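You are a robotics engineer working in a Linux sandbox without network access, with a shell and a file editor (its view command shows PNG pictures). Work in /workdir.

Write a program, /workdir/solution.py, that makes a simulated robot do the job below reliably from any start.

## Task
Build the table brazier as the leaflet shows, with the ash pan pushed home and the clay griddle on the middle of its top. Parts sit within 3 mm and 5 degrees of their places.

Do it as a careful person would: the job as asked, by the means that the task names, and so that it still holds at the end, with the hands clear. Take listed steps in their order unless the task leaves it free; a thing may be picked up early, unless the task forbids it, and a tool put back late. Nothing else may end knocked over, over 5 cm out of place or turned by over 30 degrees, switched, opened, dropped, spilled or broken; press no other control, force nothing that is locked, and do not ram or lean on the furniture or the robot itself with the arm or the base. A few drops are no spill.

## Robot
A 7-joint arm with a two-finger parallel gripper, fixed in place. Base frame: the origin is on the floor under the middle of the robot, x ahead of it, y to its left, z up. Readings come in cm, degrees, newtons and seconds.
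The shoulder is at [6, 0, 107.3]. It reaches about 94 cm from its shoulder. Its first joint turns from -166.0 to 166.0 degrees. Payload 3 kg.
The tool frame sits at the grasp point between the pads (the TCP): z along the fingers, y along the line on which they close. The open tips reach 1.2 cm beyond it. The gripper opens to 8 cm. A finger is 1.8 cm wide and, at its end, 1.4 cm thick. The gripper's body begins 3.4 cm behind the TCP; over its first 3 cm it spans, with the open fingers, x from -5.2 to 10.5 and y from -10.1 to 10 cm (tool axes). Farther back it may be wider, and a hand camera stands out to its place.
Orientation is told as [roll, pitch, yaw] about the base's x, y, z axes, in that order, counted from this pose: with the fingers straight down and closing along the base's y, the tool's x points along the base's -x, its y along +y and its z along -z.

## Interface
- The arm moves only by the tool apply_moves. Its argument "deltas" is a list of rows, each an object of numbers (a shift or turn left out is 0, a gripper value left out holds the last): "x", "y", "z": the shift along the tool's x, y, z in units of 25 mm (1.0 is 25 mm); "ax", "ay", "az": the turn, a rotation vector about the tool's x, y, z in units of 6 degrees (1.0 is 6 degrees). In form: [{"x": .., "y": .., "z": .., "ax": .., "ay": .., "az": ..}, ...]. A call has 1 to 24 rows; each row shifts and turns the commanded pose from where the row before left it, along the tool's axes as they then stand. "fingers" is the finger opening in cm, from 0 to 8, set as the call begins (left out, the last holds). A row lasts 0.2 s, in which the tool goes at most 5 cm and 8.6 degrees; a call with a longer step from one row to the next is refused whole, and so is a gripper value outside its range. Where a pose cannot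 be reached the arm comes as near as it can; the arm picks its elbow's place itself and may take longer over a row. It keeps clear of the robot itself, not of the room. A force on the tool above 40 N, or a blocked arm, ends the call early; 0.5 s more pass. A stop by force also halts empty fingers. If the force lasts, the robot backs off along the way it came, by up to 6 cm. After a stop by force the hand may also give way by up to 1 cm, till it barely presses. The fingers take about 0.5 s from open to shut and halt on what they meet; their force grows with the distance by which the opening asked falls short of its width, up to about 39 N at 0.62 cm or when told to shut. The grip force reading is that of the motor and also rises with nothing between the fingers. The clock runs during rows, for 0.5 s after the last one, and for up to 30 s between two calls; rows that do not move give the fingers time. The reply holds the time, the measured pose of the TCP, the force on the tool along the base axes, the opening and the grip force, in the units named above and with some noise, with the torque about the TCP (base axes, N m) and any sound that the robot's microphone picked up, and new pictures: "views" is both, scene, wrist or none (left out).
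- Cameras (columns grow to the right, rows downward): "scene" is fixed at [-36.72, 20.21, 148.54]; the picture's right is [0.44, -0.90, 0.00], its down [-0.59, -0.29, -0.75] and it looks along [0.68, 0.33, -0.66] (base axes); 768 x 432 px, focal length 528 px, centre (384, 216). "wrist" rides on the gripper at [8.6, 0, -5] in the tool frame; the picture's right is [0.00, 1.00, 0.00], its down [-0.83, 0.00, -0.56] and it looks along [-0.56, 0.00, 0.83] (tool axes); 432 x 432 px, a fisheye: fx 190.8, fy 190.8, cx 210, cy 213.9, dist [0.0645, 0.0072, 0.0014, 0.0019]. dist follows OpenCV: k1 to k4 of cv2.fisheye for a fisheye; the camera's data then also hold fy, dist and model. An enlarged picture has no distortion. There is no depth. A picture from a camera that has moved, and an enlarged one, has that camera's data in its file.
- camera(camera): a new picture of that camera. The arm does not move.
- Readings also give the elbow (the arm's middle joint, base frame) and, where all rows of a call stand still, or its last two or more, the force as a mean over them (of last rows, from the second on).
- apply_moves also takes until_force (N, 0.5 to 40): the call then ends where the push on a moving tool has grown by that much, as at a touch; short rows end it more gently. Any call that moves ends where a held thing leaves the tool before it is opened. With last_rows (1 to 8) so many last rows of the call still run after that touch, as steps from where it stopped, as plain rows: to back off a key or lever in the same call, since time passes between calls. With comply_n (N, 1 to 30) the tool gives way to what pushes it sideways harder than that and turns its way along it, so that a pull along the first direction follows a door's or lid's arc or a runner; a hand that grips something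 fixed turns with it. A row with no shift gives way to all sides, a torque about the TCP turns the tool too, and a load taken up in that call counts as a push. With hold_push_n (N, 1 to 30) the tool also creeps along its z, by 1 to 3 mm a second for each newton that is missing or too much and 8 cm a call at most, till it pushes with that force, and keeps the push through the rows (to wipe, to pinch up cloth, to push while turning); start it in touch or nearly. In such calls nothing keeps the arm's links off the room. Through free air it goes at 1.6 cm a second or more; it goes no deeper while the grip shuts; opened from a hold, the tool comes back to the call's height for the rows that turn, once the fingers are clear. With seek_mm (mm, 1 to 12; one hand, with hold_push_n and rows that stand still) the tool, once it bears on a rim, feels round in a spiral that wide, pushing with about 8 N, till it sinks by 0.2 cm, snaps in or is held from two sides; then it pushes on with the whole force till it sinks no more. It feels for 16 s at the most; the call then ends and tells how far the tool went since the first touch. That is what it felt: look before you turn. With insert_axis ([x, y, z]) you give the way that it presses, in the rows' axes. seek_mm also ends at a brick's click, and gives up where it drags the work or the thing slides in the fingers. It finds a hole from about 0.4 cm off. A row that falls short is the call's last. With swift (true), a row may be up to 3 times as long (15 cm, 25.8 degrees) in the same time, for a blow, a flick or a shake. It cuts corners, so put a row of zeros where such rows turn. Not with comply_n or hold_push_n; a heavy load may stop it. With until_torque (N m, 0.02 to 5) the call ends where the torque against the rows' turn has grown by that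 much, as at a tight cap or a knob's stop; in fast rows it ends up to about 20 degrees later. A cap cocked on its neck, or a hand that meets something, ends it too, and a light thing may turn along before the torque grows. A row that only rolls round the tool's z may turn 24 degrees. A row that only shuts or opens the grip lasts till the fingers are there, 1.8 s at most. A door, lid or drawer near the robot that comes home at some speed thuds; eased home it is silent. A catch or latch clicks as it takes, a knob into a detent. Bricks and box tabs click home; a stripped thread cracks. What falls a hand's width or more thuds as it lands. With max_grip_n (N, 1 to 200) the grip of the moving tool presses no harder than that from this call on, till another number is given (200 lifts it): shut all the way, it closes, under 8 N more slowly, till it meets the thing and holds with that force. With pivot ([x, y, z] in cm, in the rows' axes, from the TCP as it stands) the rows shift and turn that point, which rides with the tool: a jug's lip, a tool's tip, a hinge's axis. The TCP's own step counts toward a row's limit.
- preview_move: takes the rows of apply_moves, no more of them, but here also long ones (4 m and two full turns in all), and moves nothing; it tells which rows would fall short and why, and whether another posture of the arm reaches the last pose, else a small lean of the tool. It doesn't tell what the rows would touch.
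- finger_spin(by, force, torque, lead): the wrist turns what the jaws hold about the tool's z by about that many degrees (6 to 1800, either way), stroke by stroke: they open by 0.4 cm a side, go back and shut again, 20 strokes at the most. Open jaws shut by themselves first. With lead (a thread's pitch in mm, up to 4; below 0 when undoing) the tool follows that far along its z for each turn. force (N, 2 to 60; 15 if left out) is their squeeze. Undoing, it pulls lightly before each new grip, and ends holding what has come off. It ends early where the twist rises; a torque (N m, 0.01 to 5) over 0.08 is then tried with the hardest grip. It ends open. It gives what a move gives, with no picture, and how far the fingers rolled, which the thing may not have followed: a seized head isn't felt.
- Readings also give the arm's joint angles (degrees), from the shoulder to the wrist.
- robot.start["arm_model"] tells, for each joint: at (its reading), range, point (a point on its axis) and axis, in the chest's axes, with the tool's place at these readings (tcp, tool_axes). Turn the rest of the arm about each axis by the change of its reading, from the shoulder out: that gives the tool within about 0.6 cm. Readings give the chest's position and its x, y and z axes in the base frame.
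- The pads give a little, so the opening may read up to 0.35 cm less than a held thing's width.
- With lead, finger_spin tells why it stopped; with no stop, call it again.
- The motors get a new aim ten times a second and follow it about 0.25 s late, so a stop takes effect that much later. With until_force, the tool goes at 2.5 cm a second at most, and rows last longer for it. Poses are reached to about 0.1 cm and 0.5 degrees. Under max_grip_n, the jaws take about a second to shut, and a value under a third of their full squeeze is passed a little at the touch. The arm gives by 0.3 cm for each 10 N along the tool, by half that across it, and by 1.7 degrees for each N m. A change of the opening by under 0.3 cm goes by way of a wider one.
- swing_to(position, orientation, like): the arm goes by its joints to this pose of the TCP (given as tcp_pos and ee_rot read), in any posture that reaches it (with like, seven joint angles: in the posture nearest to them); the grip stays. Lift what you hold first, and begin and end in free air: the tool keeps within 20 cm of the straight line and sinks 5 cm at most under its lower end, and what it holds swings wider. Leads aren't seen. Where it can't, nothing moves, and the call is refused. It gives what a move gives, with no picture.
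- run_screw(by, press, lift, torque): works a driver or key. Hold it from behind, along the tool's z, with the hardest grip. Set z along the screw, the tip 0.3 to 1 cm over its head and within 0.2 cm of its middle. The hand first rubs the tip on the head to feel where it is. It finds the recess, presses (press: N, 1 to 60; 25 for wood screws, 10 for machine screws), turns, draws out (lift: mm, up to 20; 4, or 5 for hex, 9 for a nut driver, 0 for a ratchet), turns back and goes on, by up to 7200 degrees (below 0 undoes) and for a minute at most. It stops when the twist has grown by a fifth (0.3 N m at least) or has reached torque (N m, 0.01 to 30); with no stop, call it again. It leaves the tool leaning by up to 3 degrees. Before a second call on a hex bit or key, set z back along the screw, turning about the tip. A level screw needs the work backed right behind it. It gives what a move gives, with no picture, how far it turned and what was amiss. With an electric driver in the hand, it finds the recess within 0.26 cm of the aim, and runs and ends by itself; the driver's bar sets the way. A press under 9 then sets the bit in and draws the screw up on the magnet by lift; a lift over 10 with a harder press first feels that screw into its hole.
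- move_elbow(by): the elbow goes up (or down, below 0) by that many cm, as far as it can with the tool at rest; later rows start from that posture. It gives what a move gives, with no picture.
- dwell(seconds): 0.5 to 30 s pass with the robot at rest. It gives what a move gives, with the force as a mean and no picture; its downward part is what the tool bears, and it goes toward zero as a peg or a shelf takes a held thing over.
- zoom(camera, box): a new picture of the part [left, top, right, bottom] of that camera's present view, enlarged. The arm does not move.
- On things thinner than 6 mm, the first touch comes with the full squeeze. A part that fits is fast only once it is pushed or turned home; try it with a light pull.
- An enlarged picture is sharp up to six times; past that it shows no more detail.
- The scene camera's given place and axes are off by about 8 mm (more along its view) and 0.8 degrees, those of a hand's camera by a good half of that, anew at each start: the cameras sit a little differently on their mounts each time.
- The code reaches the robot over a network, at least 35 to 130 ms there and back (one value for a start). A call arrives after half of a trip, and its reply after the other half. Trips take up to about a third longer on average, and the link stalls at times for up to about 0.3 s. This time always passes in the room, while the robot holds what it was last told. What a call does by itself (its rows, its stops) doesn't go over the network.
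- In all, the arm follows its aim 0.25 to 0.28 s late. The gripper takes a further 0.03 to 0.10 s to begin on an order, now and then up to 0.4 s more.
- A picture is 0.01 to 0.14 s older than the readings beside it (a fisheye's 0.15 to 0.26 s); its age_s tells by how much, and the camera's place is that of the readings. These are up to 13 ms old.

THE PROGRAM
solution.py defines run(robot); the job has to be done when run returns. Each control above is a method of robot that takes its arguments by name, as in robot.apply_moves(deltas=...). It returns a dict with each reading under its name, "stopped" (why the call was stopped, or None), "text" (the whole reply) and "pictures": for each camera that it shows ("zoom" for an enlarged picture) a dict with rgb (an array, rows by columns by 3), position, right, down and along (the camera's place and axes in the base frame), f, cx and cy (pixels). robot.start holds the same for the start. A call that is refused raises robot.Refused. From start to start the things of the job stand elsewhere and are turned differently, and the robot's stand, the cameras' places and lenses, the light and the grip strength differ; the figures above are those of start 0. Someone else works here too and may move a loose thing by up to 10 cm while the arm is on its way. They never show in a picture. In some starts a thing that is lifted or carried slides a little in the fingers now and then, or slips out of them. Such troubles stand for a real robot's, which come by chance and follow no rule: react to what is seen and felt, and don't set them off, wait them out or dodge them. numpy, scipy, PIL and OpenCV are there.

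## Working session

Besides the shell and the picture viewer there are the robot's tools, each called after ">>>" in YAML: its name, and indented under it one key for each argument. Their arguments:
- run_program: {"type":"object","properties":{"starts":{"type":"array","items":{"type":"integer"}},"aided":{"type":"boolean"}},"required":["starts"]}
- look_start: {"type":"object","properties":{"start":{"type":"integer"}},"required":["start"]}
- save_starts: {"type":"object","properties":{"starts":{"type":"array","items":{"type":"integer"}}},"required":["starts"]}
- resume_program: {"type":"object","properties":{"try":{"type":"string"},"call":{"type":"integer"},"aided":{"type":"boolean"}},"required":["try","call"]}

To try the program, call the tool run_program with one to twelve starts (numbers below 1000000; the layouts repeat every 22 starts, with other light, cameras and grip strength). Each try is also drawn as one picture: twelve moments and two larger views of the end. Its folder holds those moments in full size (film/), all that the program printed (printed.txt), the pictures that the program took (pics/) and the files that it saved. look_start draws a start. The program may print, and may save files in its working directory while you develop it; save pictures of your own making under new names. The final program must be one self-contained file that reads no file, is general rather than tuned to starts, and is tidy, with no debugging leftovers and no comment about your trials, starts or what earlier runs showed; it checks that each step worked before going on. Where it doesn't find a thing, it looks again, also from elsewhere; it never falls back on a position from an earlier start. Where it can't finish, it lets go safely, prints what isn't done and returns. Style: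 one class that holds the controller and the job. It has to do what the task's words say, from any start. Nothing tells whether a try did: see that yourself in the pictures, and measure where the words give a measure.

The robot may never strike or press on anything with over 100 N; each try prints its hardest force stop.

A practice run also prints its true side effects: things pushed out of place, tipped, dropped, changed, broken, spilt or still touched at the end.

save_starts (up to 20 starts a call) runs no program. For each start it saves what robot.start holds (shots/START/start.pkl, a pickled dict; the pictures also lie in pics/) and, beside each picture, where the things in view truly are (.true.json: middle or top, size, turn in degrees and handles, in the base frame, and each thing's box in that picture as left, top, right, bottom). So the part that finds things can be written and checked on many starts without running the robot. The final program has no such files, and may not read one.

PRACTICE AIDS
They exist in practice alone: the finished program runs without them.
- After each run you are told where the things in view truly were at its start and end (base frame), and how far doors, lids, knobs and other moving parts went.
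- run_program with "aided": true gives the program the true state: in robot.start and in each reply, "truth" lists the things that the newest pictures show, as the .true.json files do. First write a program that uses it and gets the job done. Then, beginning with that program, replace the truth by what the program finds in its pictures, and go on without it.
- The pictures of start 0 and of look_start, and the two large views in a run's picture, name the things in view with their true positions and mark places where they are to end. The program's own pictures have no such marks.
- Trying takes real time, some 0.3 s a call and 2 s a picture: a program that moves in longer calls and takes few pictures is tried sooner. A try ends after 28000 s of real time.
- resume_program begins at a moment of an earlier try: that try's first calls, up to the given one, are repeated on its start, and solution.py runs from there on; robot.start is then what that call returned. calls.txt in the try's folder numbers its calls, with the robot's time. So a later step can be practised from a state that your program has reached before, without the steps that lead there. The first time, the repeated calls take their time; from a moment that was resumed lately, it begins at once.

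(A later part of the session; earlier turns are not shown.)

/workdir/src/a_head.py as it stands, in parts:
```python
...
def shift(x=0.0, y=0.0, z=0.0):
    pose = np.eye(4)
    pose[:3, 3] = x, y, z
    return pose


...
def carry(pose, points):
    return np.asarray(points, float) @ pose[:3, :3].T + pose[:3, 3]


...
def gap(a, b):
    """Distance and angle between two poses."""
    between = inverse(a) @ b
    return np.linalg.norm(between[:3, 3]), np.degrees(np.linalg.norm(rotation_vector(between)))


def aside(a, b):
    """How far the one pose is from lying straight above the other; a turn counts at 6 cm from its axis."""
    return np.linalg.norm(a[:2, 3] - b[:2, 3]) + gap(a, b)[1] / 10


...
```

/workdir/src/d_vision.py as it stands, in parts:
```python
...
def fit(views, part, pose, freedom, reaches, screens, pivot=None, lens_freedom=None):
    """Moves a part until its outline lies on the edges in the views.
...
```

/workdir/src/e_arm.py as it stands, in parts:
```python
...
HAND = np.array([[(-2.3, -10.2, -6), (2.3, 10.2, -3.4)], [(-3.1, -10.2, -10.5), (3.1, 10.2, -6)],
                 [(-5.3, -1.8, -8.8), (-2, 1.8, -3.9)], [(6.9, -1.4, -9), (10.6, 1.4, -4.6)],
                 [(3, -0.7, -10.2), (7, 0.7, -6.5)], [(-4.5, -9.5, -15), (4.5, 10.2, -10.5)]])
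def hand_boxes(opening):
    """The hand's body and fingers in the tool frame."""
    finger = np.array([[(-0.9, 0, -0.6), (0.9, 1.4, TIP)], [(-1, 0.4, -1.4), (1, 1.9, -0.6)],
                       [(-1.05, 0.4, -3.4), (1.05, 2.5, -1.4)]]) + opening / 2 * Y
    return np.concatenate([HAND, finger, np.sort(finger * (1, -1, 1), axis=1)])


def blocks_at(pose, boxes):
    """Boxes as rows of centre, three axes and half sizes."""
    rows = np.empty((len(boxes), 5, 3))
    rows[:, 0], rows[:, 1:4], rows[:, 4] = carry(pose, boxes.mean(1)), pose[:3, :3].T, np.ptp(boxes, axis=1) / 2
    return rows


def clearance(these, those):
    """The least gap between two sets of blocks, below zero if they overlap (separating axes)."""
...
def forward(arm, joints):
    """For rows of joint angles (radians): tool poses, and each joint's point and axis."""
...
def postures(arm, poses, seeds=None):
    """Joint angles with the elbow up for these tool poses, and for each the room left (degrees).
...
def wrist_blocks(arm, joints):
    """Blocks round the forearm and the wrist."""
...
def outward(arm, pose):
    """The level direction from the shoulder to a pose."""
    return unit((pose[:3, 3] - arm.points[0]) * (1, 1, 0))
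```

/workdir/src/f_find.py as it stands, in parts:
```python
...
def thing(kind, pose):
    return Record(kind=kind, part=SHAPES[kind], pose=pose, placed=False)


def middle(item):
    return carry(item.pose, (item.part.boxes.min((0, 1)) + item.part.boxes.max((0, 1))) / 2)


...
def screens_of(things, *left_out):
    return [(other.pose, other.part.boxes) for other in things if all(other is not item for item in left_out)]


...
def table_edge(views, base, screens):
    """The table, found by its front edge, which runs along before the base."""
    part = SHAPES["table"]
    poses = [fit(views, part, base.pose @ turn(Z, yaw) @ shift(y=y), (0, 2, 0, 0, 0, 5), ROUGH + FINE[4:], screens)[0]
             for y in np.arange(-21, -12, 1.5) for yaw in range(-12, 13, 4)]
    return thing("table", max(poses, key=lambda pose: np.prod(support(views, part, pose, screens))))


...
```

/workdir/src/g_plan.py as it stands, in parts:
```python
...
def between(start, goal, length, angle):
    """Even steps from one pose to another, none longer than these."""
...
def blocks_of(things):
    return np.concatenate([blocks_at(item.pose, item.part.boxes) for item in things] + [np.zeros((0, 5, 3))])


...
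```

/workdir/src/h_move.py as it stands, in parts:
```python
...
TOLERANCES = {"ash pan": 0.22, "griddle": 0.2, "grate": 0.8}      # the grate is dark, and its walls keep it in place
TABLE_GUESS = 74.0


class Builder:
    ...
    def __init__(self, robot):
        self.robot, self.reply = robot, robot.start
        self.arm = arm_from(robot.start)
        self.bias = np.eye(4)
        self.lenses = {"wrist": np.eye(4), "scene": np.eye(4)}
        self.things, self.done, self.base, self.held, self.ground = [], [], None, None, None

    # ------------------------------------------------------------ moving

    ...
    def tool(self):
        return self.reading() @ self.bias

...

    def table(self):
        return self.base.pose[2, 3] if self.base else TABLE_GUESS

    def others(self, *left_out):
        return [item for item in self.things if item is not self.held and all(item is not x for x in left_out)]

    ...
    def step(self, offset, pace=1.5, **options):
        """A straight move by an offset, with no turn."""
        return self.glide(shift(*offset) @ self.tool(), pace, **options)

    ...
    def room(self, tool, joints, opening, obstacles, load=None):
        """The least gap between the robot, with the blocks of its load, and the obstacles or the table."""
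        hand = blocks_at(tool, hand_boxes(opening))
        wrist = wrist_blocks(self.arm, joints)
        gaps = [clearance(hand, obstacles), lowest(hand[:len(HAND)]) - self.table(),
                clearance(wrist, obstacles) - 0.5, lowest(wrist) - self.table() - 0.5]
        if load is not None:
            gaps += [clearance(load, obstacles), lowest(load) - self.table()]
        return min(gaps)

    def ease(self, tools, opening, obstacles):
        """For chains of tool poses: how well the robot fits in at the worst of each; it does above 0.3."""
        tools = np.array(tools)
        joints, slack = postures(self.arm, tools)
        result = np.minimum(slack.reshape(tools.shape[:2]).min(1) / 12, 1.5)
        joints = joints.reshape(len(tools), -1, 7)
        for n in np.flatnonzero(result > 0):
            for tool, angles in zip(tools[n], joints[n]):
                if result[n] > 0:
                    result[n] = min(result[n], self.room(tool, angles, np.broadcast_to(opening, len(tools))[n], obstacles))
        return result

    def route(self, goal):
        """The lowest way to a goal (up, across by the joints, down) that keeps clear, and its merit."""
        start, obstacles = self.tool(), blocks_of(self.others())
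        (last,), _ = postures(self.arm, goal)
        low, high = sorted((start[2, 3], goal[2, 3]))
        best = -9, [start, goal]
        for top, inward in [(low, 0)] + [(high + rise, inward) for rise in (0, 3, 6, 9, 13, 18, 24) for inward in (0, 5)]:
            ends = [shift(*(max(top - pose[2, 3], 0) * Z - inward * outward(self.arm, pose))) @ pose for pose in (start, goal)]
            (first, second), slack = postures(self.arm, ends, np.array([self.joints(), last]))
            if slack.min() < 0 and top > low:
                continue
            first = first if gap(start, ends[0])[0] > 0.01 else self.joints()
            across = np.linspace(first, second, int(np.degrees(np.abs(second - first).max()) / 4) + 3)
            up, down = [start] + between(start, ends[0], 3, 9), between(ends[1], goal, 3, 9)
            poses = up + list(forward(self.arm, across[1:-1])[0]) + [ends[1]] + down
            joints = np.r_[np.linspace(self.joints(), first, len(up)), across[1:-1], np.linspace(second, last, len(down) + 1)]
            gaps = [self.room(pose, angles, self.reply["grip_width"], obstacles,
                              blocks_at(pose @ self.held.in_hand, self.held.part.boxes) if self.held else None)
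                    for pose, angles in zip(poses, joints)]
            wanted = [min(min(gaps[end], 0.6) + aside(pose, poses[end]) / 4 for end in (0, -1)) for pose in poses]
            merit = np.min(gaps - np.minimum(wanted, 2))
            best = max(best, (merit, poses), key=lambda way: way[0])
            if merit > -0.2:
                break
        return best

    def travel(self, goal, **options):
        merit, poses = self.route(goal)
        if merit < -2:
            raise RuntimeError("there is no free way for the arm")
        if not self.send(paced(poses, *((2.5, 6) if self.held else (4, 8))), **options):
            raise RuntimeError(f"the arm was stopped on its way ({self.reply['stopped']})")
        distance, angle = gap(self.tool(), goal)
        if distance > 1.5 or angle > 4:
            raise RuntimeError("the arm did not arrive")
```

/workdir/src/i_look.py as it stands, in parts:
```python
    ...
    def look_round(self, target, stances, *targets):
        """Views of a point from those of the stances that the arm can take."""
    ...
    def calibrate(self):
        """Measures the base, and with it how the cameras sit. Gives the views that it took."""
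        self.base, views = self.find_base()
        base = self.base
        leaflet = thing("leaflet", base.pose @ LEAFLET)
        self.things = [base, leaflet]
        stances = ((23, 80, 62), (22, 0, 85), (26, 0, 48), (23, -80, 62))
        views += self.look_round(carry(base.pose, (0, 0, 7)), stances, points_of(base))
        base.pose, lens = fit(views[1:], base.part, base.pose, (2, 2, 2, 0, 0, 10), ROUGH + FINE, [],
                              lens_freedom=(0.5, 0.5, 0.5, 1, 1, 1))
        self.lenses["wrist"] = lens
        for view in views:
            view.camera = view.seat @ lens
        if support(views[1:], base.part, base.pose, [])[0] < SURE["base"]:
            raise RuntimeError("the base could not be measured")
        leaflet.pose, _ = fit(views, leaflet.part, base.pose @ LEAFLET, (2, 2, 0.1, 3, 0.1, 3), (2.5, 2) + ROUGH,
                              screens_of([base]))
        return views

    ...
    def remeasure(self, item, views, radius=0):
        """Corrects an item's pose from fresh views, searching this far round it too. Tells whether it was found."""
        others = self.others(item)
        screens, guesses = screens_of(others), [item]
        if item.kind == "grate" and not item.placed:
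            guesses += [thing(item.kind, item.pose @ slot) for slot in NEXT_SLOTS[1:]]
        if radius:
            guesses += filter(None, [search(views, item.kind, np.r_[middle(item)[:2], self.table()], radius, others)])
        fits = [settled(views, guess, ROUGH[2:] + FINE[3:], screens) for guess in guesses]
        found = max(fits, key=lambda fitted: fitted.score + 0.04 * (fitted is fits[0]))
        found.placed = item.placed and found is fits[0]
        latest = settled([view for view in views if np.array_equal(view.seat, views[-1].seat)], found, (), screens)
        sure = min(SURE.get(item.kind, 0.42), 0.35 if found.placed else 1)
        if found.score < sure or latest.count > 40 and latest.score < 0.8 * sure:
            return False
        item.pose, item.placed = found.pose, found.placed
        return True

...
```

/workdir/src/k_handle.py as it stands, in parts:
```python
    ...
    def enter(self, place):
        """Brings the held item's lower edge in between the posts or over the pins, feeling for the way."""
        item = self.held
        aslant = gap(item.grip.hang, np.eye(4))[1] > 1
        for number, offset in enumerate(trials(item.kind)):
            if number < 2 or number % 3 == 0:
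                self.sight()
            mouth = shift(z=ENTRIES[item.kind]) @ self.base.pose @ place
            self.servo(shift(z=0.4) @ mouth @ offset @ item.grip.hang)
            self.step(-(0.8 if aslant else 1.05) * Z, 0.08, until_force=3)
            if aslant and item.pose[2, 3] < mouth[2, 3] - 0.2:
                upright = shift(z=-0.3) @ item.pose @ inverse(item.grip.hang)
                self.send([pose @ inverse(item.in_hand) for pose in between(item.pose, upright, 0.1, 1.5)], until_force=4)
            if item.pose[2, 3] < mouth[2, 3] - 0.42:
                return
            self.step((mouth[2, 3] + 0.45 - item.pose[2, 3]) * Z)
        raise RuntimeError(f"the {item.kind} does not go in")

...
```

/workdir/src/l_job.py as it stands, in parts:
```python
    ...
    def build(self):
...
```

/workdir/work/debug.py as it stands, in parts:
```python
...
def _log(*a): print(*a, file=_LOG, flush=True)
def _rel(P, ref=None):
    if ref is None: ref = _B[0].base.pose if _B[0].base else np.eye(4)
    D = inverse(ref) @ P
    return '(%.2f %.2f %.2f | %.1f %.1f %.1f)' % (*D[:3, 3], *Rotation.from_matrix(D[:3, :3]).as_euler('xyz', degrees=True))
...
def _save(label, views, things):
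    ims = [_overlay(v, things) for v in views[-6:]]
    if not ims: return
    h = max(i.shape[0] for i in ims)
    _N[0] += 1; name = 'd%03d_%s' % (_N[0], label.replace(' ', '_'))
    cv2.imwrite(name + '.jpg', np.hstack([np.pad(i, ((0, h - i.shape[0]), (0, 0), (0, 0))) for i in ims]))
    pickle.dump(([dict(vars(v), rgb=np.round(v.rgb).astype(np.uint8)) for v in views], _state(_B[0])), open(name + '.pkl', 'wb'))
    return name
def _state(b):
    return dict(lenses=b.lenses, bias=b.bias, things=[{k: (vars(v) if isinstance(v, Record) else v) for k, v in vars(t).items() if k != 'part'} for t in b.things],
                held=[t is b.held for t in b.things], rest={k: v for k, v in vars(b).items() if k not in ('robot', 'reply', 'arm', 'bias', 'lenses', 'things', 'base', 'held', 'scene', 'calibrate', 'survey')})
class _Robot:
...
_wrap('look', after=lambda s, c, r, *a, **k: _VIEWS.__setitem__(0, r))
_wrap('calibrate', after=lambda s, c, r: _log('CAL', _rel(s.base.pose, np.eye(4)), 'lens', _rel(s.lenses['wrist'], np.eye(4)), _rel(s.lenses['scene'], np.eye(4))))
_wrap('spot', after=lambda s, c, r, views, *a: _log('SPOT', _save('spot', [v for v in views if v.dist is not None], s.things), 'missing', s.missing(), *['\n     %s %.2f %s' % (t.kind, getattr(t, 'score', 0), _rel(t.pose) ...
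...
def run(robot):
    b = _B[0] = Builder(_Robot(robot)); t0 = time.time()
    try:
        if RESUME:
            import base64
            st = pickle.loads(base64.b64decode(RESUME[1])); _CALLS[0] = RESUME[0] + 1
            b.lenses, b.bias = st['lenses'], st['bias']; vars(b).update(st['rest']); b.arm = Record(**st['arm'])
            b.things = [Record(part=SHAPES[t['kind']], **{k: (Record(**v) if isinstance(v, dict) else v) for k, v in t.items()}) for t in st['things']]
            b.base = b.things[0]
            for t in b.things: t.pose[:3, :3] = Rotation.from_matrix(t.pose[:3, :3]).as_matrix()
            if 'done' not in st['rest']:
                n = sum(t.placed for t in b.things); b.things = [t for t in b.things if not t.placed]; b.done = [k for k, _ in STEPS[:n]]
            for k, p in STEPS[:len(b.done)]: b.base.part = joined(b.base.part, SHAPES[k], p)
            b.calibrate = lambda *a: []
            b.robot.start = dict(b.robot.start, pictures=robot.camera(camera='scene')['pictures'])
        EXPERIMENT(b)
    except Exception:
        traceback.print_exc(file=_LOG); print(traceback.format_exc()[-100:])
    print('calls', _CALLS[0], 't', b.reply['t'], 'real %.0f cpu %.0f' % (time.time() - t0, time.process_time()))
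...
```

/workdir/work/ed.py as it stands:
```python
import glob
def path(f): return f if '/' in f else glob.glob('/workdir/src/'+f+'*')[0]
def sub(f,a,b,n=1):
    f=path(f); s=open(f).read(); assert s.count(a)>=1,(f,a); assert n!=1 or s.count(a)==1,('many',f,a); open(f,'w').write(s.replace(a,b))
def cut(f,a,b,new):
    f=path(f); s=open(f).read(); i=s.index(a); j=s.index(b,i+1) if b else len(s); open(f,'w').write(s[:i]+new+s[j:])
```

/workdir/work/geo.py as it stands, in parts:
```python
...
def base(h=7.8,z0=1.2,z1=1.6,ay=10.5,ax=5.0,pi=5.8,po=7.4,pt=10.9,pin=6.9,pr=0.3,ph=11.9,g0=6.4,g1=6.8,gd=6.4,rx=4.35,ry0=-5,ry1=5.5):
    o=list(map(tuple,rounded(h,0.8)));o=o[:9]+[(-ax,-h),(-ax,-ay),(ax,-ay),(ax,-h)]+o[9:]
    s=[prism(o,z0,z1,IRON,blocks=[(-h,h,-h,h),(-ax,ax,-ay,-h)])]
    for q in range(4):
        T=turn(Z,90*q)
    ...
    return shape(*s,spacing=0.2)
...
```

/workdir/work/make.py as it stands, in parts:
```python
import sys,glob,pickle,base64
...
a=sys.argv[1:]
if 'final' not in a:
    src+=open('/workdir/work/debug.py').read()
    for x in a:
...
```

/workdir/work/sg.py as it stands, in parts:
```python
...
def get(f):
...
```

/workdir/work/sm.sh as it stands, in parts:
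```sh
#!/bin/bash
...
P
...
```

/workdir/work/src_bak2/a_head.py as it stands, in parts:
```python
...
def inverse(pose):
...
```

```bash
cd /workdir/work; cat > p3.py <<'E'
from ed import *
sub('f','''for y in np.arange(-21, -12, 1.5) for yaw in range(-12, 13, 4)]''','''for y in np.arange(-29, -10, 2.5) for yaw in (0, -7, 7)]''')
sub('h','''TABLE_GUESS = 74.0
''','''TABLE_GUESS = 74.0
INLAND = 12.5                                  # loads are carried this far from the table's edge where they can be
''')
sub('h','''        self.things, self.done, self.base, self.held, self.ground = [], [], None, None, None
''','''        self.things, self.done, self.base, self.held, self.ground = [], [], None, None, None
        self.table = thing("table", shift(0, -99, TABLE_GUESS))
''')
sub('h','''    def table(self):
        return self.base.pose[2, 3] if self.base else TABLE_GUESS
''','''    def level(self):
        return self.table.pose[2, 3]
''')
cut('h','''        hand = blocks_at(tool, hand_boxes(opening))''','''    def ease''','''        hand, table = blocks_at(tool, hand_boxes(opening)), blocks_of([self.table])
        solid = np.r_[obstacles, table]
        gaps = [clearance(hand[:len(HAND)], solid), clearance(hand[len(HAND):], obstacles),
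                clearance(hand[len(HAND):], table) + 0.6, clearance(wrist_blocks(self.arm, joints), solid) - 0.5]
        return min(gaps if load is None else gaps + [clearance(load, solid)])

''')
cut('h','''    def route(self''','''    def travel''','''    def inland(self, poses, first):
        """The poses, from this one on, moved back so that the load does not hang near the table's edge."""
        walked = np.r_[0, np.cumsum([distance for distance, _ in map(gap, poses, poses[1:])])]
        centre = carry(inverse(self.tool()), middle(self.held))
        lacking = INLAND - np.array([carry(inverse(self.table.pose) @ pose, centre)[1] for pose in poses])
        back = np.min([lacking, 2 * (walked - walked[first]), 0.6 * (walked[-1] - walked)], 0)
        return [shift(*max(amount, 0) * self.table.pose[:3, 1]) @ pose for amount, pose in zip(back, poses)]

    def route(self, goal):
        """The lowest way to a goal (up, across by the joints, down) that keeps clear, and its merit."""
        start, obstacles = self.tool(), blocks_of(self.others())
        (last,), _ = postures(self.arm, goal)
        low, high = sorted((start[2, 3], goal[2, 3]))
        best = -9, [start, goal]
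        rises = sorted(product((0, 1.5, 3, 6, 9, 13, 18, 24), (0, 5)), key=sum)
        for top, inward in [(low, 0)] + [(high + rise, inward) for rise, inward in rises]:
            ends = [shift(*(max(top - pose[2, 3], 0) * Z - inward * outward(self.arm, pose))) @ pose for pose in (start, goal)]
            (first, second), slack = postures(self.arm, ends, np.array([self.joints(), last]))
            if slack.min() < 0 and top > low:
                continue
            first = first if gap(start, ends[0])[0] > 0.01 else self.joints()
            across = np.linspace(first, second, int(np.degrees(np.abs(second - first).max()) / 4) + 3)
            up, down = [start] + between(start, ends[0], 2, 9), between(ends[1], goal, 3, 9)
            plain = up + list(forward(self.arm, across[1:-1])[0]) + [ends[1]] + down
            joints = np.r_[np.linspace(self.joints(), first, len(up)), across[1:-1], np.linspace(second, last, len(down) + 1)]
            for poses in (self.inland(plain, 0), self.inland(plain, len(up) - 1)) if self.held else [plain]:
                gaps = [self.room(pose, angles, self.reply["grip_width"], obstacles,
                                  blocks_at(pose @ self.held.in_hand, self.held.part.boxes) if self.held else None)
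                        for pose, angles in zip(poses, joints)]
                wanted = [min(min(gaps[end], 0.6) + aside(pose, poses[end]) / 4 for end in (0, -1)) for pose in poses]
                merit = np.min(gaps - np.minimum(wanted, 2))
                if merit > -0.2:
                    return merit, poses
                best = max(best, (merit, poses), key=lambda way: way[0])
        return best

''')
for f in 'ijkl':
    try: sub(f,'self.table()','self.level()',0)
    except AssertionError: pass
sub('i','''        leaflet.pose, _ = fit(''','''        self.table = table_edge([view for view in views[1:] if view.dist is not None], base, screens_of([base]))
        leaflet.pose, _ = fit(''')
sub('k','''            if aslant and item.pose[2, 3] < mouth[2, 3] - 0.2:
                upright = shift(z=-0.3) @ item.pose @ inverse(item.grip.hang)
                self.send([pose @ inverse(item.in_hand) for pose in between(item.pose, upright, 0.1, 1.5)], until_force=4)
''','''            for force in (4, 6, 8) if aslant and item.pose[2, 3] < mouth[2, 3] - 0.2 else ():
                upright = shift(*item.pose[:3, 3] - mouth[:3, 3] - 0.3 * Z) @ mouth
                if self.send([pose @ inverse(item.in_hand) for pose in between(item.pose, upright, 0.1, 1.5)], until_force=force):
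                    break
''')
sub('/workdir/work/debug.py',"'held', 'scene', 'calibrate', 'survey')})","'held', 'scene', 'calibrate', 'survey', 'table')}, table=b.table.pose)")
sub('/workdir/work/debug.py',"            b.base = b.things[0]\n","            b.base = b.things[0]; b.table.pose = st.get('table', b.base.pose @ shift(y=-18.9))\n")
sub('/workdir/work/debug.py',"_rel(s.lenses['scene'], np.eye(4))))","'table', _rel(s.table.pose)))")
E
python3 p3.py; grep -n "lowest" ../src/* | head
cat > xdrop.py <<'E'
class _Dropped(Exception): pass
def EXPERIMENT(b):
    rng = np.random.default_rng(int(abs(hash(tuple(np.round(b.reply['ft_force'] + b.reply['tcp_pos'], 2)))) % 2 ** 31))
    target = rng.choice(['pierced wall', 'handle wall', 'draught wall'], p=DROP_P)
    send = b.send
    def dropping(poses, **options):
        it = b.held
        if it and it.kind == target and it.grip.width < 0.5 and not options and len(poses) > 6:
            k = int(rng.integers(2, max(4, min(9, len(poses) - 3))))
            send(poses[:k]); _log('DROP', target, k, 'of', len(poses), _rel(it.pose)); b.held = None; at = it.pose
            send(poses[k:k + 2], fingers=0.7); it.pose = at
            raise _Dropped(it)
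        return send(poses, **options)
    b.send = dropping
    def no_recover(): raise _Dropped([t for t in b.things if hasattr(t, 'origin')][-1])
    b.recover = no_recover
    try: b.build()
    except _Dropped as e:
        it = e.args[0]; del b.send, b.recover
        b.step(4 * Z, fingers=8.0)
        _log('STATE', _CALLS[0]); pickle.dump(_state(b), open('state%d.pkl' % _CALLS[0], 'wb'))
        b.things.remove(it)
        c = np.r_[middle(it)[:2], b.level() + 2]
        views = b.look_round(c, ((27, 0, 85), (27, -70, 60), (27, 70, 60), (28, 0, 50)))
        tr = [t for t in b.robot.camera(camera='scene')['truth'] + b._truth if it.kind in t['name']]
        pickle.dump(dict(kind=it.kind, centre=c, truth=tr), open('drop.pkl', 'wb'))
        _log('VIEWS', _save('drop', views, b.things), [(carry(inverse(b.base.pose), t['centre']).round(1), t['tilt']) for t in tr])
DROP_P = (0.4, 0.25, 0.35)
E
python3 make.py xdrop.py
```

```text
../src/e_arm.py:39:def lowest(blocks):
../src/h_move.py:102:        """The lowest way to a goal (up, across by the joints, down) that keeps clear, and its merit."""
../src/k_handle.py:28:        """Brings the held item to a pose, correcting until its lowest points are there."""
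1685 lines
```

>>> run_program:
  starts: [1,2,3,4,5,7,9,10,11,12,13,15]
  aided: true

```text
start 1: the program ran to its end; ended at 32 s after 20 calls; force stops 0; side effects: none; picture: runs/031_start1/film.png
truly, at the start (base frame, cm): pierced wall middle [51.4, 36.1, 79.3], turned -3.0 degrees; handle wall middle [48.0, 56.4, 75.5], turned -115.0 degrees; handle wall middle [51.7, 43.9, 79.3], turned -3.0 degrees; draught wall middle [51.2, 32.7, 79.3], turned -3.0 degrees; ash pan middle [69.6, 36.3, 75.7], turned -6.0 degrees; fire grate middle [67.2, 59.0, 75.5], turned 82.0 degrees; pot frame middle [5.7, 60.2, 75.0], turned -90.0 degrees; clay griddle middle [13.0, 39.0, 75.5], turned 20.0 degrees
truly, at the end (base frame, cm): pierced wall middle [51.4, 36.1, 79.3], turned -3.0 degrees; handle wall middle [48.0, 56.4, 75.5], turned -115.0 degrees; handle wall middle [51.7, 43.9, 79.3], turned -3.0 degrees; draught wall middle [51.2, 32.7, 79.3], turned -3.0 degrees; ash pan middle [69.6, 36.3, 75.7], turned -6.0 degrees; fire grate middle [67.2, 59.0, 75.5], turned 82.0 degrees; pot frame middle [5.7, 60.2, 75.0], turned -90.0 degrees; clay griddle middle [13.0, 39.0, 75.5], turned 20.0 degrees; wall rack middle [51.5, 38.9, 75.1], turned -3.0 degrees; brazier base middle [33.5, 44.1, 79.9], turned 0.0 degrees; brazier leaflet middle [36.5, 75.4, 87.3], turned 0.0 degrees
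^^^^^^^^^^^^^^^^^^^^^^^^^^^^^
AttributeError: Can't get local object 'EXPERIMENT.<locals>.dropping'

calls 20 t 32.2 real 244 cpu 43

start 2: the program ran to its end; ended at 31 s after 20 calls; force stops 0; side effects: none; picture: runs/031_start2/film.png
truly, at the start (base frame, cm): pierced wall middle [47.3, 40.8, 79.3], turned -4.0 degrees; handle wall middle [44.5, 59.5, 75.5], turned -52.0 degrees; handle wall middle [47.9, 48.6, 79.3], turned -4.0 degrees; draught wall middle [47.0, 37.5, 79.3], turned -4.0 degrees; ash pan middle [63.4, 40.8, 75.7], turned 173.0 degrees; fire grate middle [62.5, 63.8, 75.5], turned 102.0 degrees; pot frame middle [6.0, 62.5, 75.0], turned 0.0 degrees; clay griddle middle [4.9, 42.5, 75.5], turned 106.0 degrees; brazier base middle [28.5, 49.1, 79.9], turned 0.0 degrees; wall rack middle [47.5, 43.6, 75.1], turned -4.0 degrees
truly, at the end (base frame, cm): pierced wall middle [47.3, 40.8, 79.3], turned -4.0 degrees; handle wall middle [44.5, 59.5, 75.5], turned -52.0 degrees; handle wall middle [47.9, 48.6, 79.3], turned -4.0 degrees; draught wall middle [47.0, 37.5, 79.3], turned -4.0 degrees; ash pan middle [63.4, 40.8, 75.7], turned 173.0 degrees; fire grate middle [62.5, 63.8, 75.5], turned 102.0 degrees; pot frame middle [6.0, 62.5, 75.0], turned 0.0 degrees; clay griddle middle [4.9, 42.5, 75.5], turned 106.0 degrees; wall rack middle [47.5, 43.6, 75.1], turned -4.0 degrees; brazier base middle [28.5, 49.1, 79.9], turned 0.0 degrees; brazier leaflet middle [31.5, 80.4, 87.3], turned 0.0 degrees
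^^^^^^^^^^^^^^^^^^^^^^^^^^^^^
AttributeError: Can't get local object 'EXPERIMENT.<locals>.dropping'

calls 20 t 31.4 real 248 cpu 44

start 3: the program ran to its end; ended at 31 s after 20 calls; force stops 0; side effects: none; picture: runs/031_start3/film.png
truly, at the start (base frame, cm): pierced wall middle [42.1, 42.0, 79.3], turned -4.0 degrees; handle wall middle [42.4, 45.3, 79.3], turned -4.0 degrees; handle wall middle [39.5, 57.3, 75.6], turned -15.0 degrees; draught wall middle [41.9, 38.7, 79.3], turned -4.0 degrees; ash pan middle [59.0, 42.3, 75.7], turned -17.0 degrees; fire grate middle [56.9, 64.8, 75.5], turned -16.0 degrees; pot frame middle [1.0, 62.5, 75.0], turned 0.0 degrees; clay griddle middle [3.0, 44.0, 75.5], turned 20.0 degrees; wall rack middle [42.3, 44.8, 75.1], turned -4.0 degrees; brazier base middle [23.5, 49.1, 79.9], turned 0.0 degrees
truly, at the end (base frame, cm): pierced wall middle [42.1, 42.0, 79.3], turned -4.0 degrees; handle wall middle [42.4, 45.3, 79.3], turned -4.0 degrees; handle wall middle [39.5, 57.3, 75.6], turned -15.0 degrees; draught wall middle [41.9, 38.7, 79.3], turned -4.0 degrees; ash pan middle [59.0, 42.3, 75.7], turned -17.0 degrees; fire grate middle [56.9, 64.8, 75.5], turned -16.0 degrees; pot frame middle [1.0, 62.5, 75.0], turned 0.0 degrees; clay griddle middle [3.0, 44.0, 75.5], turned 20.0 degrees; wall rack middle [42.3, 44.8, 75.1], turned -4.0 degrees; brazier base middle [23.5, 49.1, 79.9], turned 0.0 degrees; brazier leaflet middle [26.5, 80.4, 87.3], turned 0.0 degrees
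^^^^^^^^^^^^^^^^^^^^^^^^^^^^^
AttributeError: Can't get local object 'EXPERIMENT.<locals>.dropping'

calls 20 t 31.4 real 259 cpu 44

start 4: the program ran to its end; ended at 31 s after 20 calls; force stops 0; side effects: none; picture: runs/031_start4/film.png
truly, at the start (base frame, cm): pierced wall middle [43.0, 37.2, 79.3], turned 0.0 degrees; handle wall middle [31.1, 58.2, 75.5], turned -168.0 degrees; handle wall middle [42.8, 29.0, 75.8], turned 38.0 degrees; draught wall middle [43.0, 33.9, 79.3], turned 0.0 degrees; ash pan middle [58.5, 41.1, 75.7], turned 0.0 degrees; fire grate middle [56.0, 58.0, 75.5], turned 0.0 degrees; pot frame middle [1.0, 57.5, 75.0], turned 0.0 degrees; clay griddle middle [3.0, 39.0, 75.5], turned 20.0 degrees; wall rack middle [43.0, 40.0, 75.1], turned 0.0 degrees
truly, at the end (base frame, cm): pierced wall middle [43.0, 37.2, 79.3], turned 0.0 degrees; handle wall middle [31.1, 58.2, 75.5], turned -168.0 degrees; handle wall middle [42.8, 29.0, 75.8], turned 38.0 degrees; draught wall middle [43.0, 33.9, 79.3], turned 0.0 degrees; ash pan middle [58.5, 41.1, 75.7], turned 0.0 degrees; fire grate middle [56.0, 58.0, 75.5], turned 0.0 degrees; pot frame middle [1.0, 57.5, 75.0], turned 0.0 degrees; clay griddle middle [3.0, 39.0, 75.5], turned 20.0 degrees; wall rack middle [43.0, 40.0, 75.1], turned 0.0 degrees; brazier base middle [23.5, 44.1, 79.9], turned 0.0 degrees; brazier leaflet middle [26.5, 75.4, 87.3], turned 0.0 degrees
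^^^^^^^^^^^^^^^^^^^^^^^^^^^^^
AttributeError: Can't get local object 'EXPERIMENT.<locals>.dropping'

calls 20 t 31.1 real 244 cpu 46

start 5: the program ran to its end; ended at 31 s after 20 calls; force stops 0; side effects: none; picture: runs/031_start5/film.png
truly, at the start (base frame, cm): pierced wall middle [58.8, 4.4, 79.3], turned -44.0 degrees; handle wall middle [61.1, 6.7, 79.3], turned -44.0 degrees; handle wall middle [72.8, 18.9, 75.5], turned -99.0 degrees; draught wall middle [56.5, 2.0, 79.3], turned -44.0 degrees; ash pan middle [74.0, -3.1, 75.7], turned -36.0 degrees; fire grate middle [87.8, 8.8, 75.5], turned 143.0 degrees; pot frame middle [44.9, 50.6, 75.0], turned -45.0 degrees; clay griddle middle [33.2, 36.1, 75.5], turned -25.0 degrees; brazier base middle [51.4, 25.2, 79.9], turned -45.0 degrees; wall rack middle [60.8, 6.4, 75.1], turned -44.0 degrees
truly, at the end (base frame, cm): pierced wall middle [58.8, 4.4, 79.3], turned -44.0 degrees; handle wall middle [61.1, 6.7, 79.3], turned -44.0 degrees; handle wall middle [72.8, 18.9, 75.5], turned -99.0 degrees; draught wall middle [56.5, 2.0, 79.3], turned -44.0 degrees; ash pan middle [74.0, -3.1, 75.7], turned -36.0 degrees; fire grate middle [87.8, 8.8, 75.5], turned 143.0 degrees; pot frame middle [44.9, 50.6, 75.0], turned -45.0 degrees; clay griddle middle [33.2, 36.1, 75.5], turned -25.0 degrees; wall rack middle [60.8, 6.4, 75.1], turned -44.0 degrees; brazier base middle [51.4, 25.2, 79.9], turned -45.0 degrees; brazier leaflet middle [75.6, 45.2, 87.3], turned -45.0 degrees
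^^^^^^^^^^^^^^^^^^^^^^^^^^^^^
AttributeError: Can't get local object 'EXPERIMENT.<locals>.dropping'

calls 20 t 31.3 real 247 cpu 43

start 7: the program ran to its end; ended at 33 s after 20 calls; force stops 0; side effects: none; picture: runs/031_start7/film.png
truly, at the start (base frame, cm): pierced wall middle [48.1, 34.1, 79.3], turned -2.0 degrees; handle wall middle [45.5, 57.2, 75.5], turned -50.0 degrees; handle wall middle [48.3, 41.9, 79.3], turned -2.0 degrees; draught wall middle [48.0, 30.8, 79.3], turned -2.0 degrees; ash pan middle [63.4, 39.7, 75.7], turned -1.0 degrees; fire grate middle [62.6, 58.2, 75.5], turned 82.0 degrees; pot frame middle [6.0, 57.5, 75.0], turned 0.0 degrees; clay griddle middle [8.0, 39.0, 75.5], turned 20.0 degrees; hinge fork middle [-15.7, 37.5, 76.8], turned 0.0 degrees; ring bracket middle [-16.1, 47.6, 75.7], turned 4.0 degrees; column sleeve middle [-25.0, 38.5, 77.7], turned 0.0 degrees; brazier base middle [28.5, 44.1, 79.9], turned 0.0 degrees; hinge pin middle [-35.0, 35.7, 74.9], turned 0.0 degrees
truly, at the end (base frame, cm): pierced wall middle [48.1, 34.1, 79.3], turned -2.0 degrees; handle wall middle [45.5, 57.2, 75.5], turned -50.0 degrees; handle wall middle [48.3, 41.9, 79.3], turned -2.0 degrees; draught wall middle [48.0, 30.8, 79.3], turned -2.0 degrees; ash pan middle [63.4, 39.7, 75.7], turned -1.0 degrees; fire grate middle [62.6, 58.2, 75.5], turned 82.0 degrees; pot frame middle [6.0, 57.5, 75.0], turned 0.0 degrees; clay griddle middle [8.0, 39.0, 75.5], turned 20.0 degrees; wall rack middle [48.2, 36.9, 75.1], turned -2.0 degrees; brazier base middle [28.5, 44.1, 79.9], turned 0.0 degrees; brazier leaflet middle [31.5, 75.4, 87.3], turned 0.0 degrees
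^^^^^^^^^^^^^^^^^^^^^^^^^^^^^
AttributeError: Can't get local object 'EXPERIMENT.<locals>.dropping'

calls 20 t 32.4 real 259 cpu 44

start 9: the program ran to its end; ended at 31 s after 20 calls; force stops 0; side effects: none; picture: runs/031_start9/film.png
truly, at the start (base frame, cm): pierced wall middle [41.3, 39.5, 79.3], turned 1.0 degrees; handle wall middle [40.9, 59.4, 75.5], turned 157.0 degrees; handle wall middle [41.3, 47.4, 79.3], turned 1.0 degrees; draught wall middle [41.4, 36.2, 79.3], turned 1.0 degrees; ash pan middle [58.5, 45.9, 75.7], turned 10.0 degrees; fire grate middle [59.1, 63.5, 75.5], turned 9.0 degrees; pot frame middle [1.0, 62.5, 75.0], turned 0.0 degrees; clay griddle middle [4.8, 43.1, 75.5], turned 87.0 degrees; wall rack middle [41.3, 42.3, 75.1], turned 1.0 degrees
truly, at the end (base frame, cm): pierced wall middle [41.3, 39.5, 79.3], turned 1.0 degrees; handle wall middle [40.9, 59.4, 75.5], turned 157.0 degrees; handle wall middle [41.3, 47.4, 79.3], turned 1.0 degrees; draught wall middle [41.4, 36.2, 79.3], turned 1.0 degrees; ash pan middle [58.5, 45.9, 75.7], turned 10.0 degrees; fire grate middle [59.1, 63.5, 75.5], turned 9.0 degrees; pot frame middle [1.0, 62.5, 75.0], turned 0.0 degrees; clay griddle middle [4.8, 43.1, 75.5], turned 87.0 degrees; wall rack middle [41.3, 42.3, 75.1], turned 1.0 degrees; brazier base middle [23.5, 49.1, 79.9], turned 0.0 degrees; brazier leaflet middle [26.5, 80.4, 87.3], turned 0.0 degrees
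^^^^^^^^^^^^^^^^^^^^^^^^^^^^^
AttributeError: Can't get local object 'EXPERIMENT.<locals>.dropping'

calls 20 t 31.5 real 260 cpu 45

start 10: the program ran to its end; ended at 30 s after 20 calls; force stops 0; side effects: none; picture: runs/031_start10/film.png
truly, at the start (base frame, cm): pierced wall middle [54.8, 1.5, 79.3], turned -34.0 degrees; handle wall middle [75.9, 11.4, 75.5], turned 148.0 degrees; handle wall middle [59.2, 8.0, 79.3], turned -34.0 degrees; draught wall middle [52.9, -1.2, 79.3], turned -34.0 degrees; ash pan middle [70.1, -6.2, 75.7], turned -45.0 degrees; fire grate middle [92.7, 16.0, 75.5], turned -52.0 degrees; pot frame middle [41.4, 47.0, 75.0], turned -45.0 degrees; clay griddle middle [25.8, 35.6, 75.5], turned -122.0 degrees; brazier base middle [47.8, 21.7, 79.9], turned -45.0 degrees; ring bracket middle [18.7, 55.7, 75.7], turned -41.0 degrees; hinge fork middle [11.9, 48.2, 76.8], turned -45.0 degrees; brazier leaflet middle [72.3, 41.5, 87.3], turned -45.0 degrees
truly, at the end (base frame, cm): pierced wall middle [54.8, 1.5, 79.3], turned -34.0 degrees; handle wall middle [75.9, 11.4, 75.5], turned 148.0 degrees; handle wall middle [59.2, 8.0, 79.3], turned -34.0 degrees; draught wall middle [52.9, -1.2, 79.3], turned -34.0 degrees; ash pan middle [70.1, -6.2, 75.7], turned -45.0 degrees; fire grate middle [92.7, 16.0, 75.5], turned -52.0 degrees; pot frame middle [41.4, 47.0, 75.0], turned -45.0 degrees; clay griddle middle [25.8, 35.6, 75.5], turned -122.0 degrees; wall rack middle [56.4, 3.8, 75.1], turned -34.0 degrees; brazier base middle [47.8, 21.7, 79.9], turned -45.0 degrees; brazier leaflet middle [72.3, 41.5, 87.3], turned -45.0 degrees
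^^^^^^^^^^^^^^^^^^^^^^^^^^^^^
AttributeError: Can't get local object 'EXPERIMENT.<locals>.dropping'

calls 20 t 30.4 real 232 cpu 44

start 11: the program ran to its end; ended at 30 s after 20 calls; force stops 0; side effects: none; picture: runs/031_start11/film.png
truly, at the start (base frame, cm): pierced wall middle [52.1, 34.1, 79.3], turned -3.0 degrees; handle wall middle [52.3, 37.4, 79.3], turned -3.0 degrees; handle wall middle [53.0, 56.4, 75.5], turned 153.0 degrees; draught wall middle [51.9, 30.8, 79.3], turned -3.0 degrees; ash pan middle [68.2, 36.7, 75.7], turned 169.0 degrees; fire grate middle [70.0, 58.6, 75.5], turned 15.0 degrees; pot frame middle [13.1, 56.8, 75.0], turned -5.0 degrees; clay griddle middle [9.9, 35.7, 75.5], turned -25.0 degrees; wall rack middle [52.3, 36.9, 75.1], turned -3.0 degrees; brazier base middle [33.5, 44.1, 79.9], turned 0.0 degrees
truly, at the end (base frame, cm): pierced wall middle [52.1, 34.1, 79.3], turned -3.0 degrees; handle wall middle [52.3, 37.4, 79.3], turned -3.0 degrees; handle wall middle [53.0, 56.4, 75.5], turned 153.0 degrees; draught wall middle [51.9, 30.8, 79.3], turned -3.0 degrees; ash pan middle [68.2, 36.7, 75.7], turned 169.0 degrees; fire grate middle [70.0, 58.6, 75.5], turned 15.0 degrees; pot frame middle [13.1, 56.8, 75.0], turned -5.0 degrees; clay griddle middle [9.9, 35.7, 75.5], turned -25.0 degrees; wall rack middle [52.3, 36.9, 75.1], turned -3.0 degrees; brazier base middle [33.5, 44.1, 79.9], turned 0.0 degrees; brazier leaflet middle [36.5, 75.4, 87.3], turned 0.0 degrees
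^^^^^^^^^^^^^^^^^^^^^^^^^^^^^
AttributeError: Can't get local object 'EXPERIMENT.<locals>.dropping'

calls 20 t 30.3 real 245 cpu 43

start 12: the program ran to its end; ended at 33 s after 20 calls; force stops 0; side effects: none; picture: runs/031_start12/film.png
truly, at the start (base frame, cm): pierced wall middle [42.0, 34.8, 79.3], turned 4.0 degrees; handle wall middle [41.7, 54.6, 75.5], turned -169.0 degrees; handle wall middle [41.5, 42.6, 79.3], turned 4.0 degrees; draught wall middle [42.2, 31.5, 79.3], turned 4.0 degrees; ash pan middle [58.9, 38.5, 75.7], turned -25.0 degrees; fire grate middle [58.0, 60.3, 75.5], turned 84.0 degrees; pot frame middle [0.0, 56.8, 75.0], turned -5.0 degrees; clay griddle middle [2.5, 34.5, 75.5], turned 110.0 degrees; brazier base middle [23.5, 44.1, 79.9], turned 0.0 degrees; wall rack middle [41.8, 37.6, 75.1], turned 4.0 degrees; brazier leaflet middle [25.4, 76.0, 87.3], turned -1.0 degrees
truly, at the end (base frame, cm): pierced wall middle [42.0, 34.8, 79.3], turned 4.0 degrees; handle wall middle [41.7, 54.6, 75.5], turned -169.0 degrees; handle wall middle [41.5, 42.6, 79.3], turned 4.0 degrees; draught wall middle [42.2, 31.5, 79.3], turned 4.0 degrees; ash pan middle [58.9, 38.5, 75.7], turned -25.0 degrees; fire grate middle [58.0, 60.3, 75.5], turned 84.0 degrees; pot frame middle [0.0, 56.8, 75.0], turned -5.0 degrees; clay griddle middle [2.5, 34.5, 75.5], turned 110.0 degrees; wall rack middle [41.8, 37.6, 75.1], turned 4.0 degrees; brazier base middle [23.5, 44.1, 79.9], turned 0.0 degrees; brazier leaflet middle [25.4, 76.0, 87.3], turned -1.0 degrees
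^^^^^^^^^^^^^^^^^^^^^^^^^^^^^
AttributeError: Can't get local object 'EXPERIMENT.<locals>.dropping'

calls 20 t 32.6 real 249 cpu 44

start 13: the program ran to its end; ended at 32 s after 20 calls; force stops 0; side effects: none; picture: runs/031_start13/film.png
truly, at the start (base frame, cm): pierced wall middle [48.6, 39.4, 79.3], turned -3.0 degrees; handle wall middle [48.8, 42.6, 79.3], turned -3.0 degrees; handle wall middle [49.0, 47.2, 79.3], turned -3.0 degrees; draught wall middle [48.5, 36.1, 79.3], turned -3.0 degrees; ash pan middle [64.9, 47.0, 75.7], turned -8.0 degrees; fire grate middle [48.1, 60.4, 75.5], turned 82.0 degrees; pot frame middle [6.0, 62.5, 75.0], turned 0.0 degrees; clay griddle middle [8.0, 44.0, 75.5], turned 20.0 degrees; hinge fork middle [-15.7, 42.5, 76.8], turned 0.0 degrees; ring bracket middle [-16.1, 52.6, 75.7], turned 4.0 degrees; column sleeve middle [-25.0, 43.5, 77.7], turned 0.0 degrees; hinge pin middle [-35.0, 40.7, 74.9], turned 0.0 degrees; brazier base middle [28.5, 49.1, 79.9], turned 0.0 degrees
truly, at the end (base frame, cm): pierced wall middle [48.6, 39.4, 79.3], turned -3.0 degrees; handle wall middle [48.8, 42.6, 79.3], turned -3.0 degrees; handle wall middle [49.0, 47.2, 79.3], turned -3.0 degrees; draught wall middle [48.5, 36.1, 79.3], turned -3.0 degrees; ash pan middle [64.9, 47.0, 75.7], turned -8.0 degrees; fire grate middle [48.1, 60.4, 75.5], turned 82.0 degrees; pot frame middle [6.0, 62.5, 75.0], turned 0.0 degrees; clay griddle middle [8.0, 44.0, 75.5], turned 20.0 degrees; wall rack middle [48.8, 42.2, 75.1], turned -3.0 degrees; brazier base middle [28.5, 49.1, 79.9], turned 0.0 degrees; brazier leaflet middle [31.5, 80.4, 87.3], turned 0.0 degrees
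^^^^^^^^^^^^^^^^^^^^^^^^^^^^^
AttributeError: Can't get local object 'EXPERIMENT.<locals>.dropping'

calls 20 t 31.8 real 247 cpu 44

start 15: the program ran to its end; ended at 31 s after 20 calls; force stops 0; side effects: none; picture: runs/031_start15/film.png
truly, at the start (base frame, cm): pierced wall middle [58.3, 7.0, 79.3], turned -52.0 degrees; handle wall middle [60.9, 9.0, 79.3], turned -52.0 degrees; handle wall middle [76.1, 12.4, 75.5], turned -45.0 degrees; draught wall middle [55.7, 5.0, 79.3], turned -52.0 degrees; ash pan middle [72.2, -6.4, 75.7], turned -41.0 degrees; fire grate middle [91.9, 16.8, 75.5], turned -114.0 degrees; pot frame middle [44.9, 50.6, 75.0], turned -45.0 degrees; clay griddle middle [33.3, 35.6, 75.5], turned -25.0 degrees; wall rack middle [60.5, 8.8, 75.1], turned -52.0 degrees
truly, at the end (base frame, cm): pierced wall middle [58.3, 7.0, 79.3], turned -52.0 degrees; handle wall middle [60.9, 9.0, 79.3], turned -52.0 degrees; handle wall middle [76.1, 12.4, 75.5], turned -45.0 degrees; draught wall middle [55.7, 5.0, 79.3], turned -52.0 degrees; ash pan middle [72.2, -6.4, 75.7], turned -41.0 degrees; fire grate middle [91.9, 16.8, 75.5], turned -114.0 degrees; pot frame middle [44.9, 50.6, 75.0], turned -45.0 degrees; clay griddle middle [33.3, 35.6, 75.5], turned -25.0 degrees; wall rack middle [60.5, 8.8, 75.1], turned -52.0 degrees; brazier base middle [51.4, 25.2, 79.9], turned -45.0 degrees; brazier leaflet middle [75.6, 45.2, 87.3], turned -45.0 degrees
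^^^^^^^^^^^^^^^^^^^^^^^^^^^^^
AttributeError: Can't get local object 'EXPERIMENT.<locals>.dropping'

calls 20 t 31.4 real 260 cpu 44
```

```bash
cd /workdir/work; rm -rf ../runs/031_*/pics; python3 - <<'E'
from ed import *
sub('/workdir/work/debug.py',"'survey', 'table')}","'survey', 'table') and not callable(v)}")
E
python3 make.py xdrop.py; grep -h CAL ../runs/031*/log.txt | sed 's/.*table//' | tr '\n' ' '
```

```text
1685 lines
 (-0.00 -18.93 0.00 | -0.0 -0.0 -0.0)  (-0.00 -18.94 -0.00 | 0.0 0.0 -0.1)  (0.00 -18.91 -0.00 | -0.0 0.0 0.0)  (0.00 -18.88 -0.00 | 0.0 0.0 -0.1)  (0.00 -18.95 -0.00 | 0.0 0.0 -0.0)  (0.00 -18.93 -0.00 | -0.0 -0.0 -0.1)  (-0.00 -18.88 -0.00 | 0.0 0.0 -0.1)  (0.00 -18.92 -0.00 | 0.0 0.0 -0.0)  (-0.00 -18.92 -0.00 | 0.0 0.0 -0.0)  (-0.00 -18.95 -0.00 | 0.0 0.0 -0.0)  (0.00 -18.89 -0.00 | 0.0 0.0 -0.0)  (0.00 -18.90 -0.00 | 0.0 0.0 -0.1) 
```

>>> run_program:
  starts: [1,2]
  aided: true

```text
start 1: the program ran to its end; ended at 99 s after 42 calls; force stops 0; side effects: none; picture: runs/032_start1/film.png
truly, at the start (base frame, cm): pierced wall middle [51.4, 36.1, 79.3], turned -3.0 degrees; handle wall middle [48.0, 56.4, 75.5], turned -115.0 degrees; handle wall middle [51.7, 43.9, 79.3], turned -3.0 degrees; draught wall middle [51.2, 32.7, 79.3], turned -3.0 degrees; ash pan middle [69.6, 36.3, 75.7], turned -6.0 degrees; fire grate middle [67.2, 59.0, 75.5], turned 82.0 degrees; pot frame middle [5.7, 60.2, 75.0], turned -90.0 degrees; clay griddle middle [13.0, 39.0, 75.5], turned 20.0 degrees
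truly, at the end (base frame, cm): pierced wall middle [50.6, 36.0, 79.1], turned -3.0 degrees; handle wall middle [48.0, 56.4, 75.5], turned -115.0 degrees; handle wall middle [51.7, 43.9, 79.3], turned -3.0 degrees; draught wall middle [51.2, 32.6, 79.3], turned -3.0 degrees; ash pan middle [69.6, 36.3, 75.7], turned -6.0 degrees; fire grate middle [67.2, 59.0, 75.5], turned 82.0 degrees; pot frame middle [5.7, 60.2, 75.0], turned -90.0 degrees; clay griddle middle [13.0, 39.0, 75.5], turned 20.0 degrees; wall rack middle [51.5, 38.8, 75.1], turned -3.0 degrees; brazier base middle [33.5, 44.1, 79.9], turned 0.0 degrees; brazier leaflet middle [36.5, 75.4, 87.3], turned 0.0 degrees
calls 42 t 98.6 real 97 cpu 39

start 2: the program ran to its end; ended at 291 s after 146 calls; force stops 0; side effects: br mouth on the floor; picture: runs/032_start2/film.png
truly, at the start (base frame, cm): pierced wall middle [47.3, 40.8, 79.3], turned -4.0 degrees; handle wall middle [44.5, 59.5, 75.5], turned -52.0 degrees; handle wall middle [47.9, 48.6, 79.3], turned -4.0 degrees; draught wall middle [47.0, 37.5, 79.3], turned -4.0 degrees; ash pan middle [63.4, 40.8, 75.7], turned 173.0 degrees; fire grate middle [62.5, 63.8, 75.5], turned 102.0 degrees; pot frame middle [6.0, 62.5, 75.0], turned 0.0 degrees; clay griddle middle [4.9, 42.5, 75.5], turned 106.0 degrees; brazier base middle [28.5, 49.1, 79.9], turned 0.0 degrees; wall rack middle [47.5, 43.6, 75.1], turned -4.0 degrees
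truly, at the end (base frame, cm): pierced wall middle [28.5, 57.1, 80.3], turned 0.0 degrees; handle wall middle [21.8, 50.6, 80.3], turned 90.0 degrees; handle wall middle [35.3, 50.5, 80.3], turned -90.0 degrees; draught wall middle [49.3, 4.2, 0.1], turned -26.0 degrees; ash pan middle [63.4, 40.8, 75.7], turned 173.0 degrees; fire grate middle [62.5, 63.8, 75.5], turned 102.0 degrees; pot frame middle [6.0, 62.5, 75.0], turned 0.0 degrees; wall rack middle [47.5, 43.7, 75.1], turned -4.0 degrees; brazier base middle [28.5, 49.1, 79.9], turned 0.0 degrees; brazier leaflet middle [31.5, 80.4, 87.3], turned 0.0 degrees
calls 146 t 290.4 real 269 cpu 59
```

```bash
cd /workdir/work; ./sm.sh 032; grep -h "^DROP\|^VIEWS" ../runs/032*/log.txt
```

```text
== 032_start1 calls 42 t 98.6 real 97 cpu 39
| pierc@20 T !32
== 032_start2 calls 146 t 290.4 real 269 cpu 59
| pierc@20 T s s | handl@59 T s | handl@85 slide T s s | draug@124 T !137
DROP pierced wall 5 of 15 (17.27 -6.43 12.11 | -0.0 -0.1 177.1)
VIEWS d004_drop [(array([17. , -9.4,  5.1]), 48), (array([17. , -9.4,  5.1]), 48)]
DROP draught wall 4 of 15 (18.47 -6.31 8.41 | 2.3 -0.0 -4.0)
VIEWS d020_drop [(array([ 20.8, -46.4, -73.9]), 90), (array([ 20.8, -46.4, -73.9]), 90)]
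```

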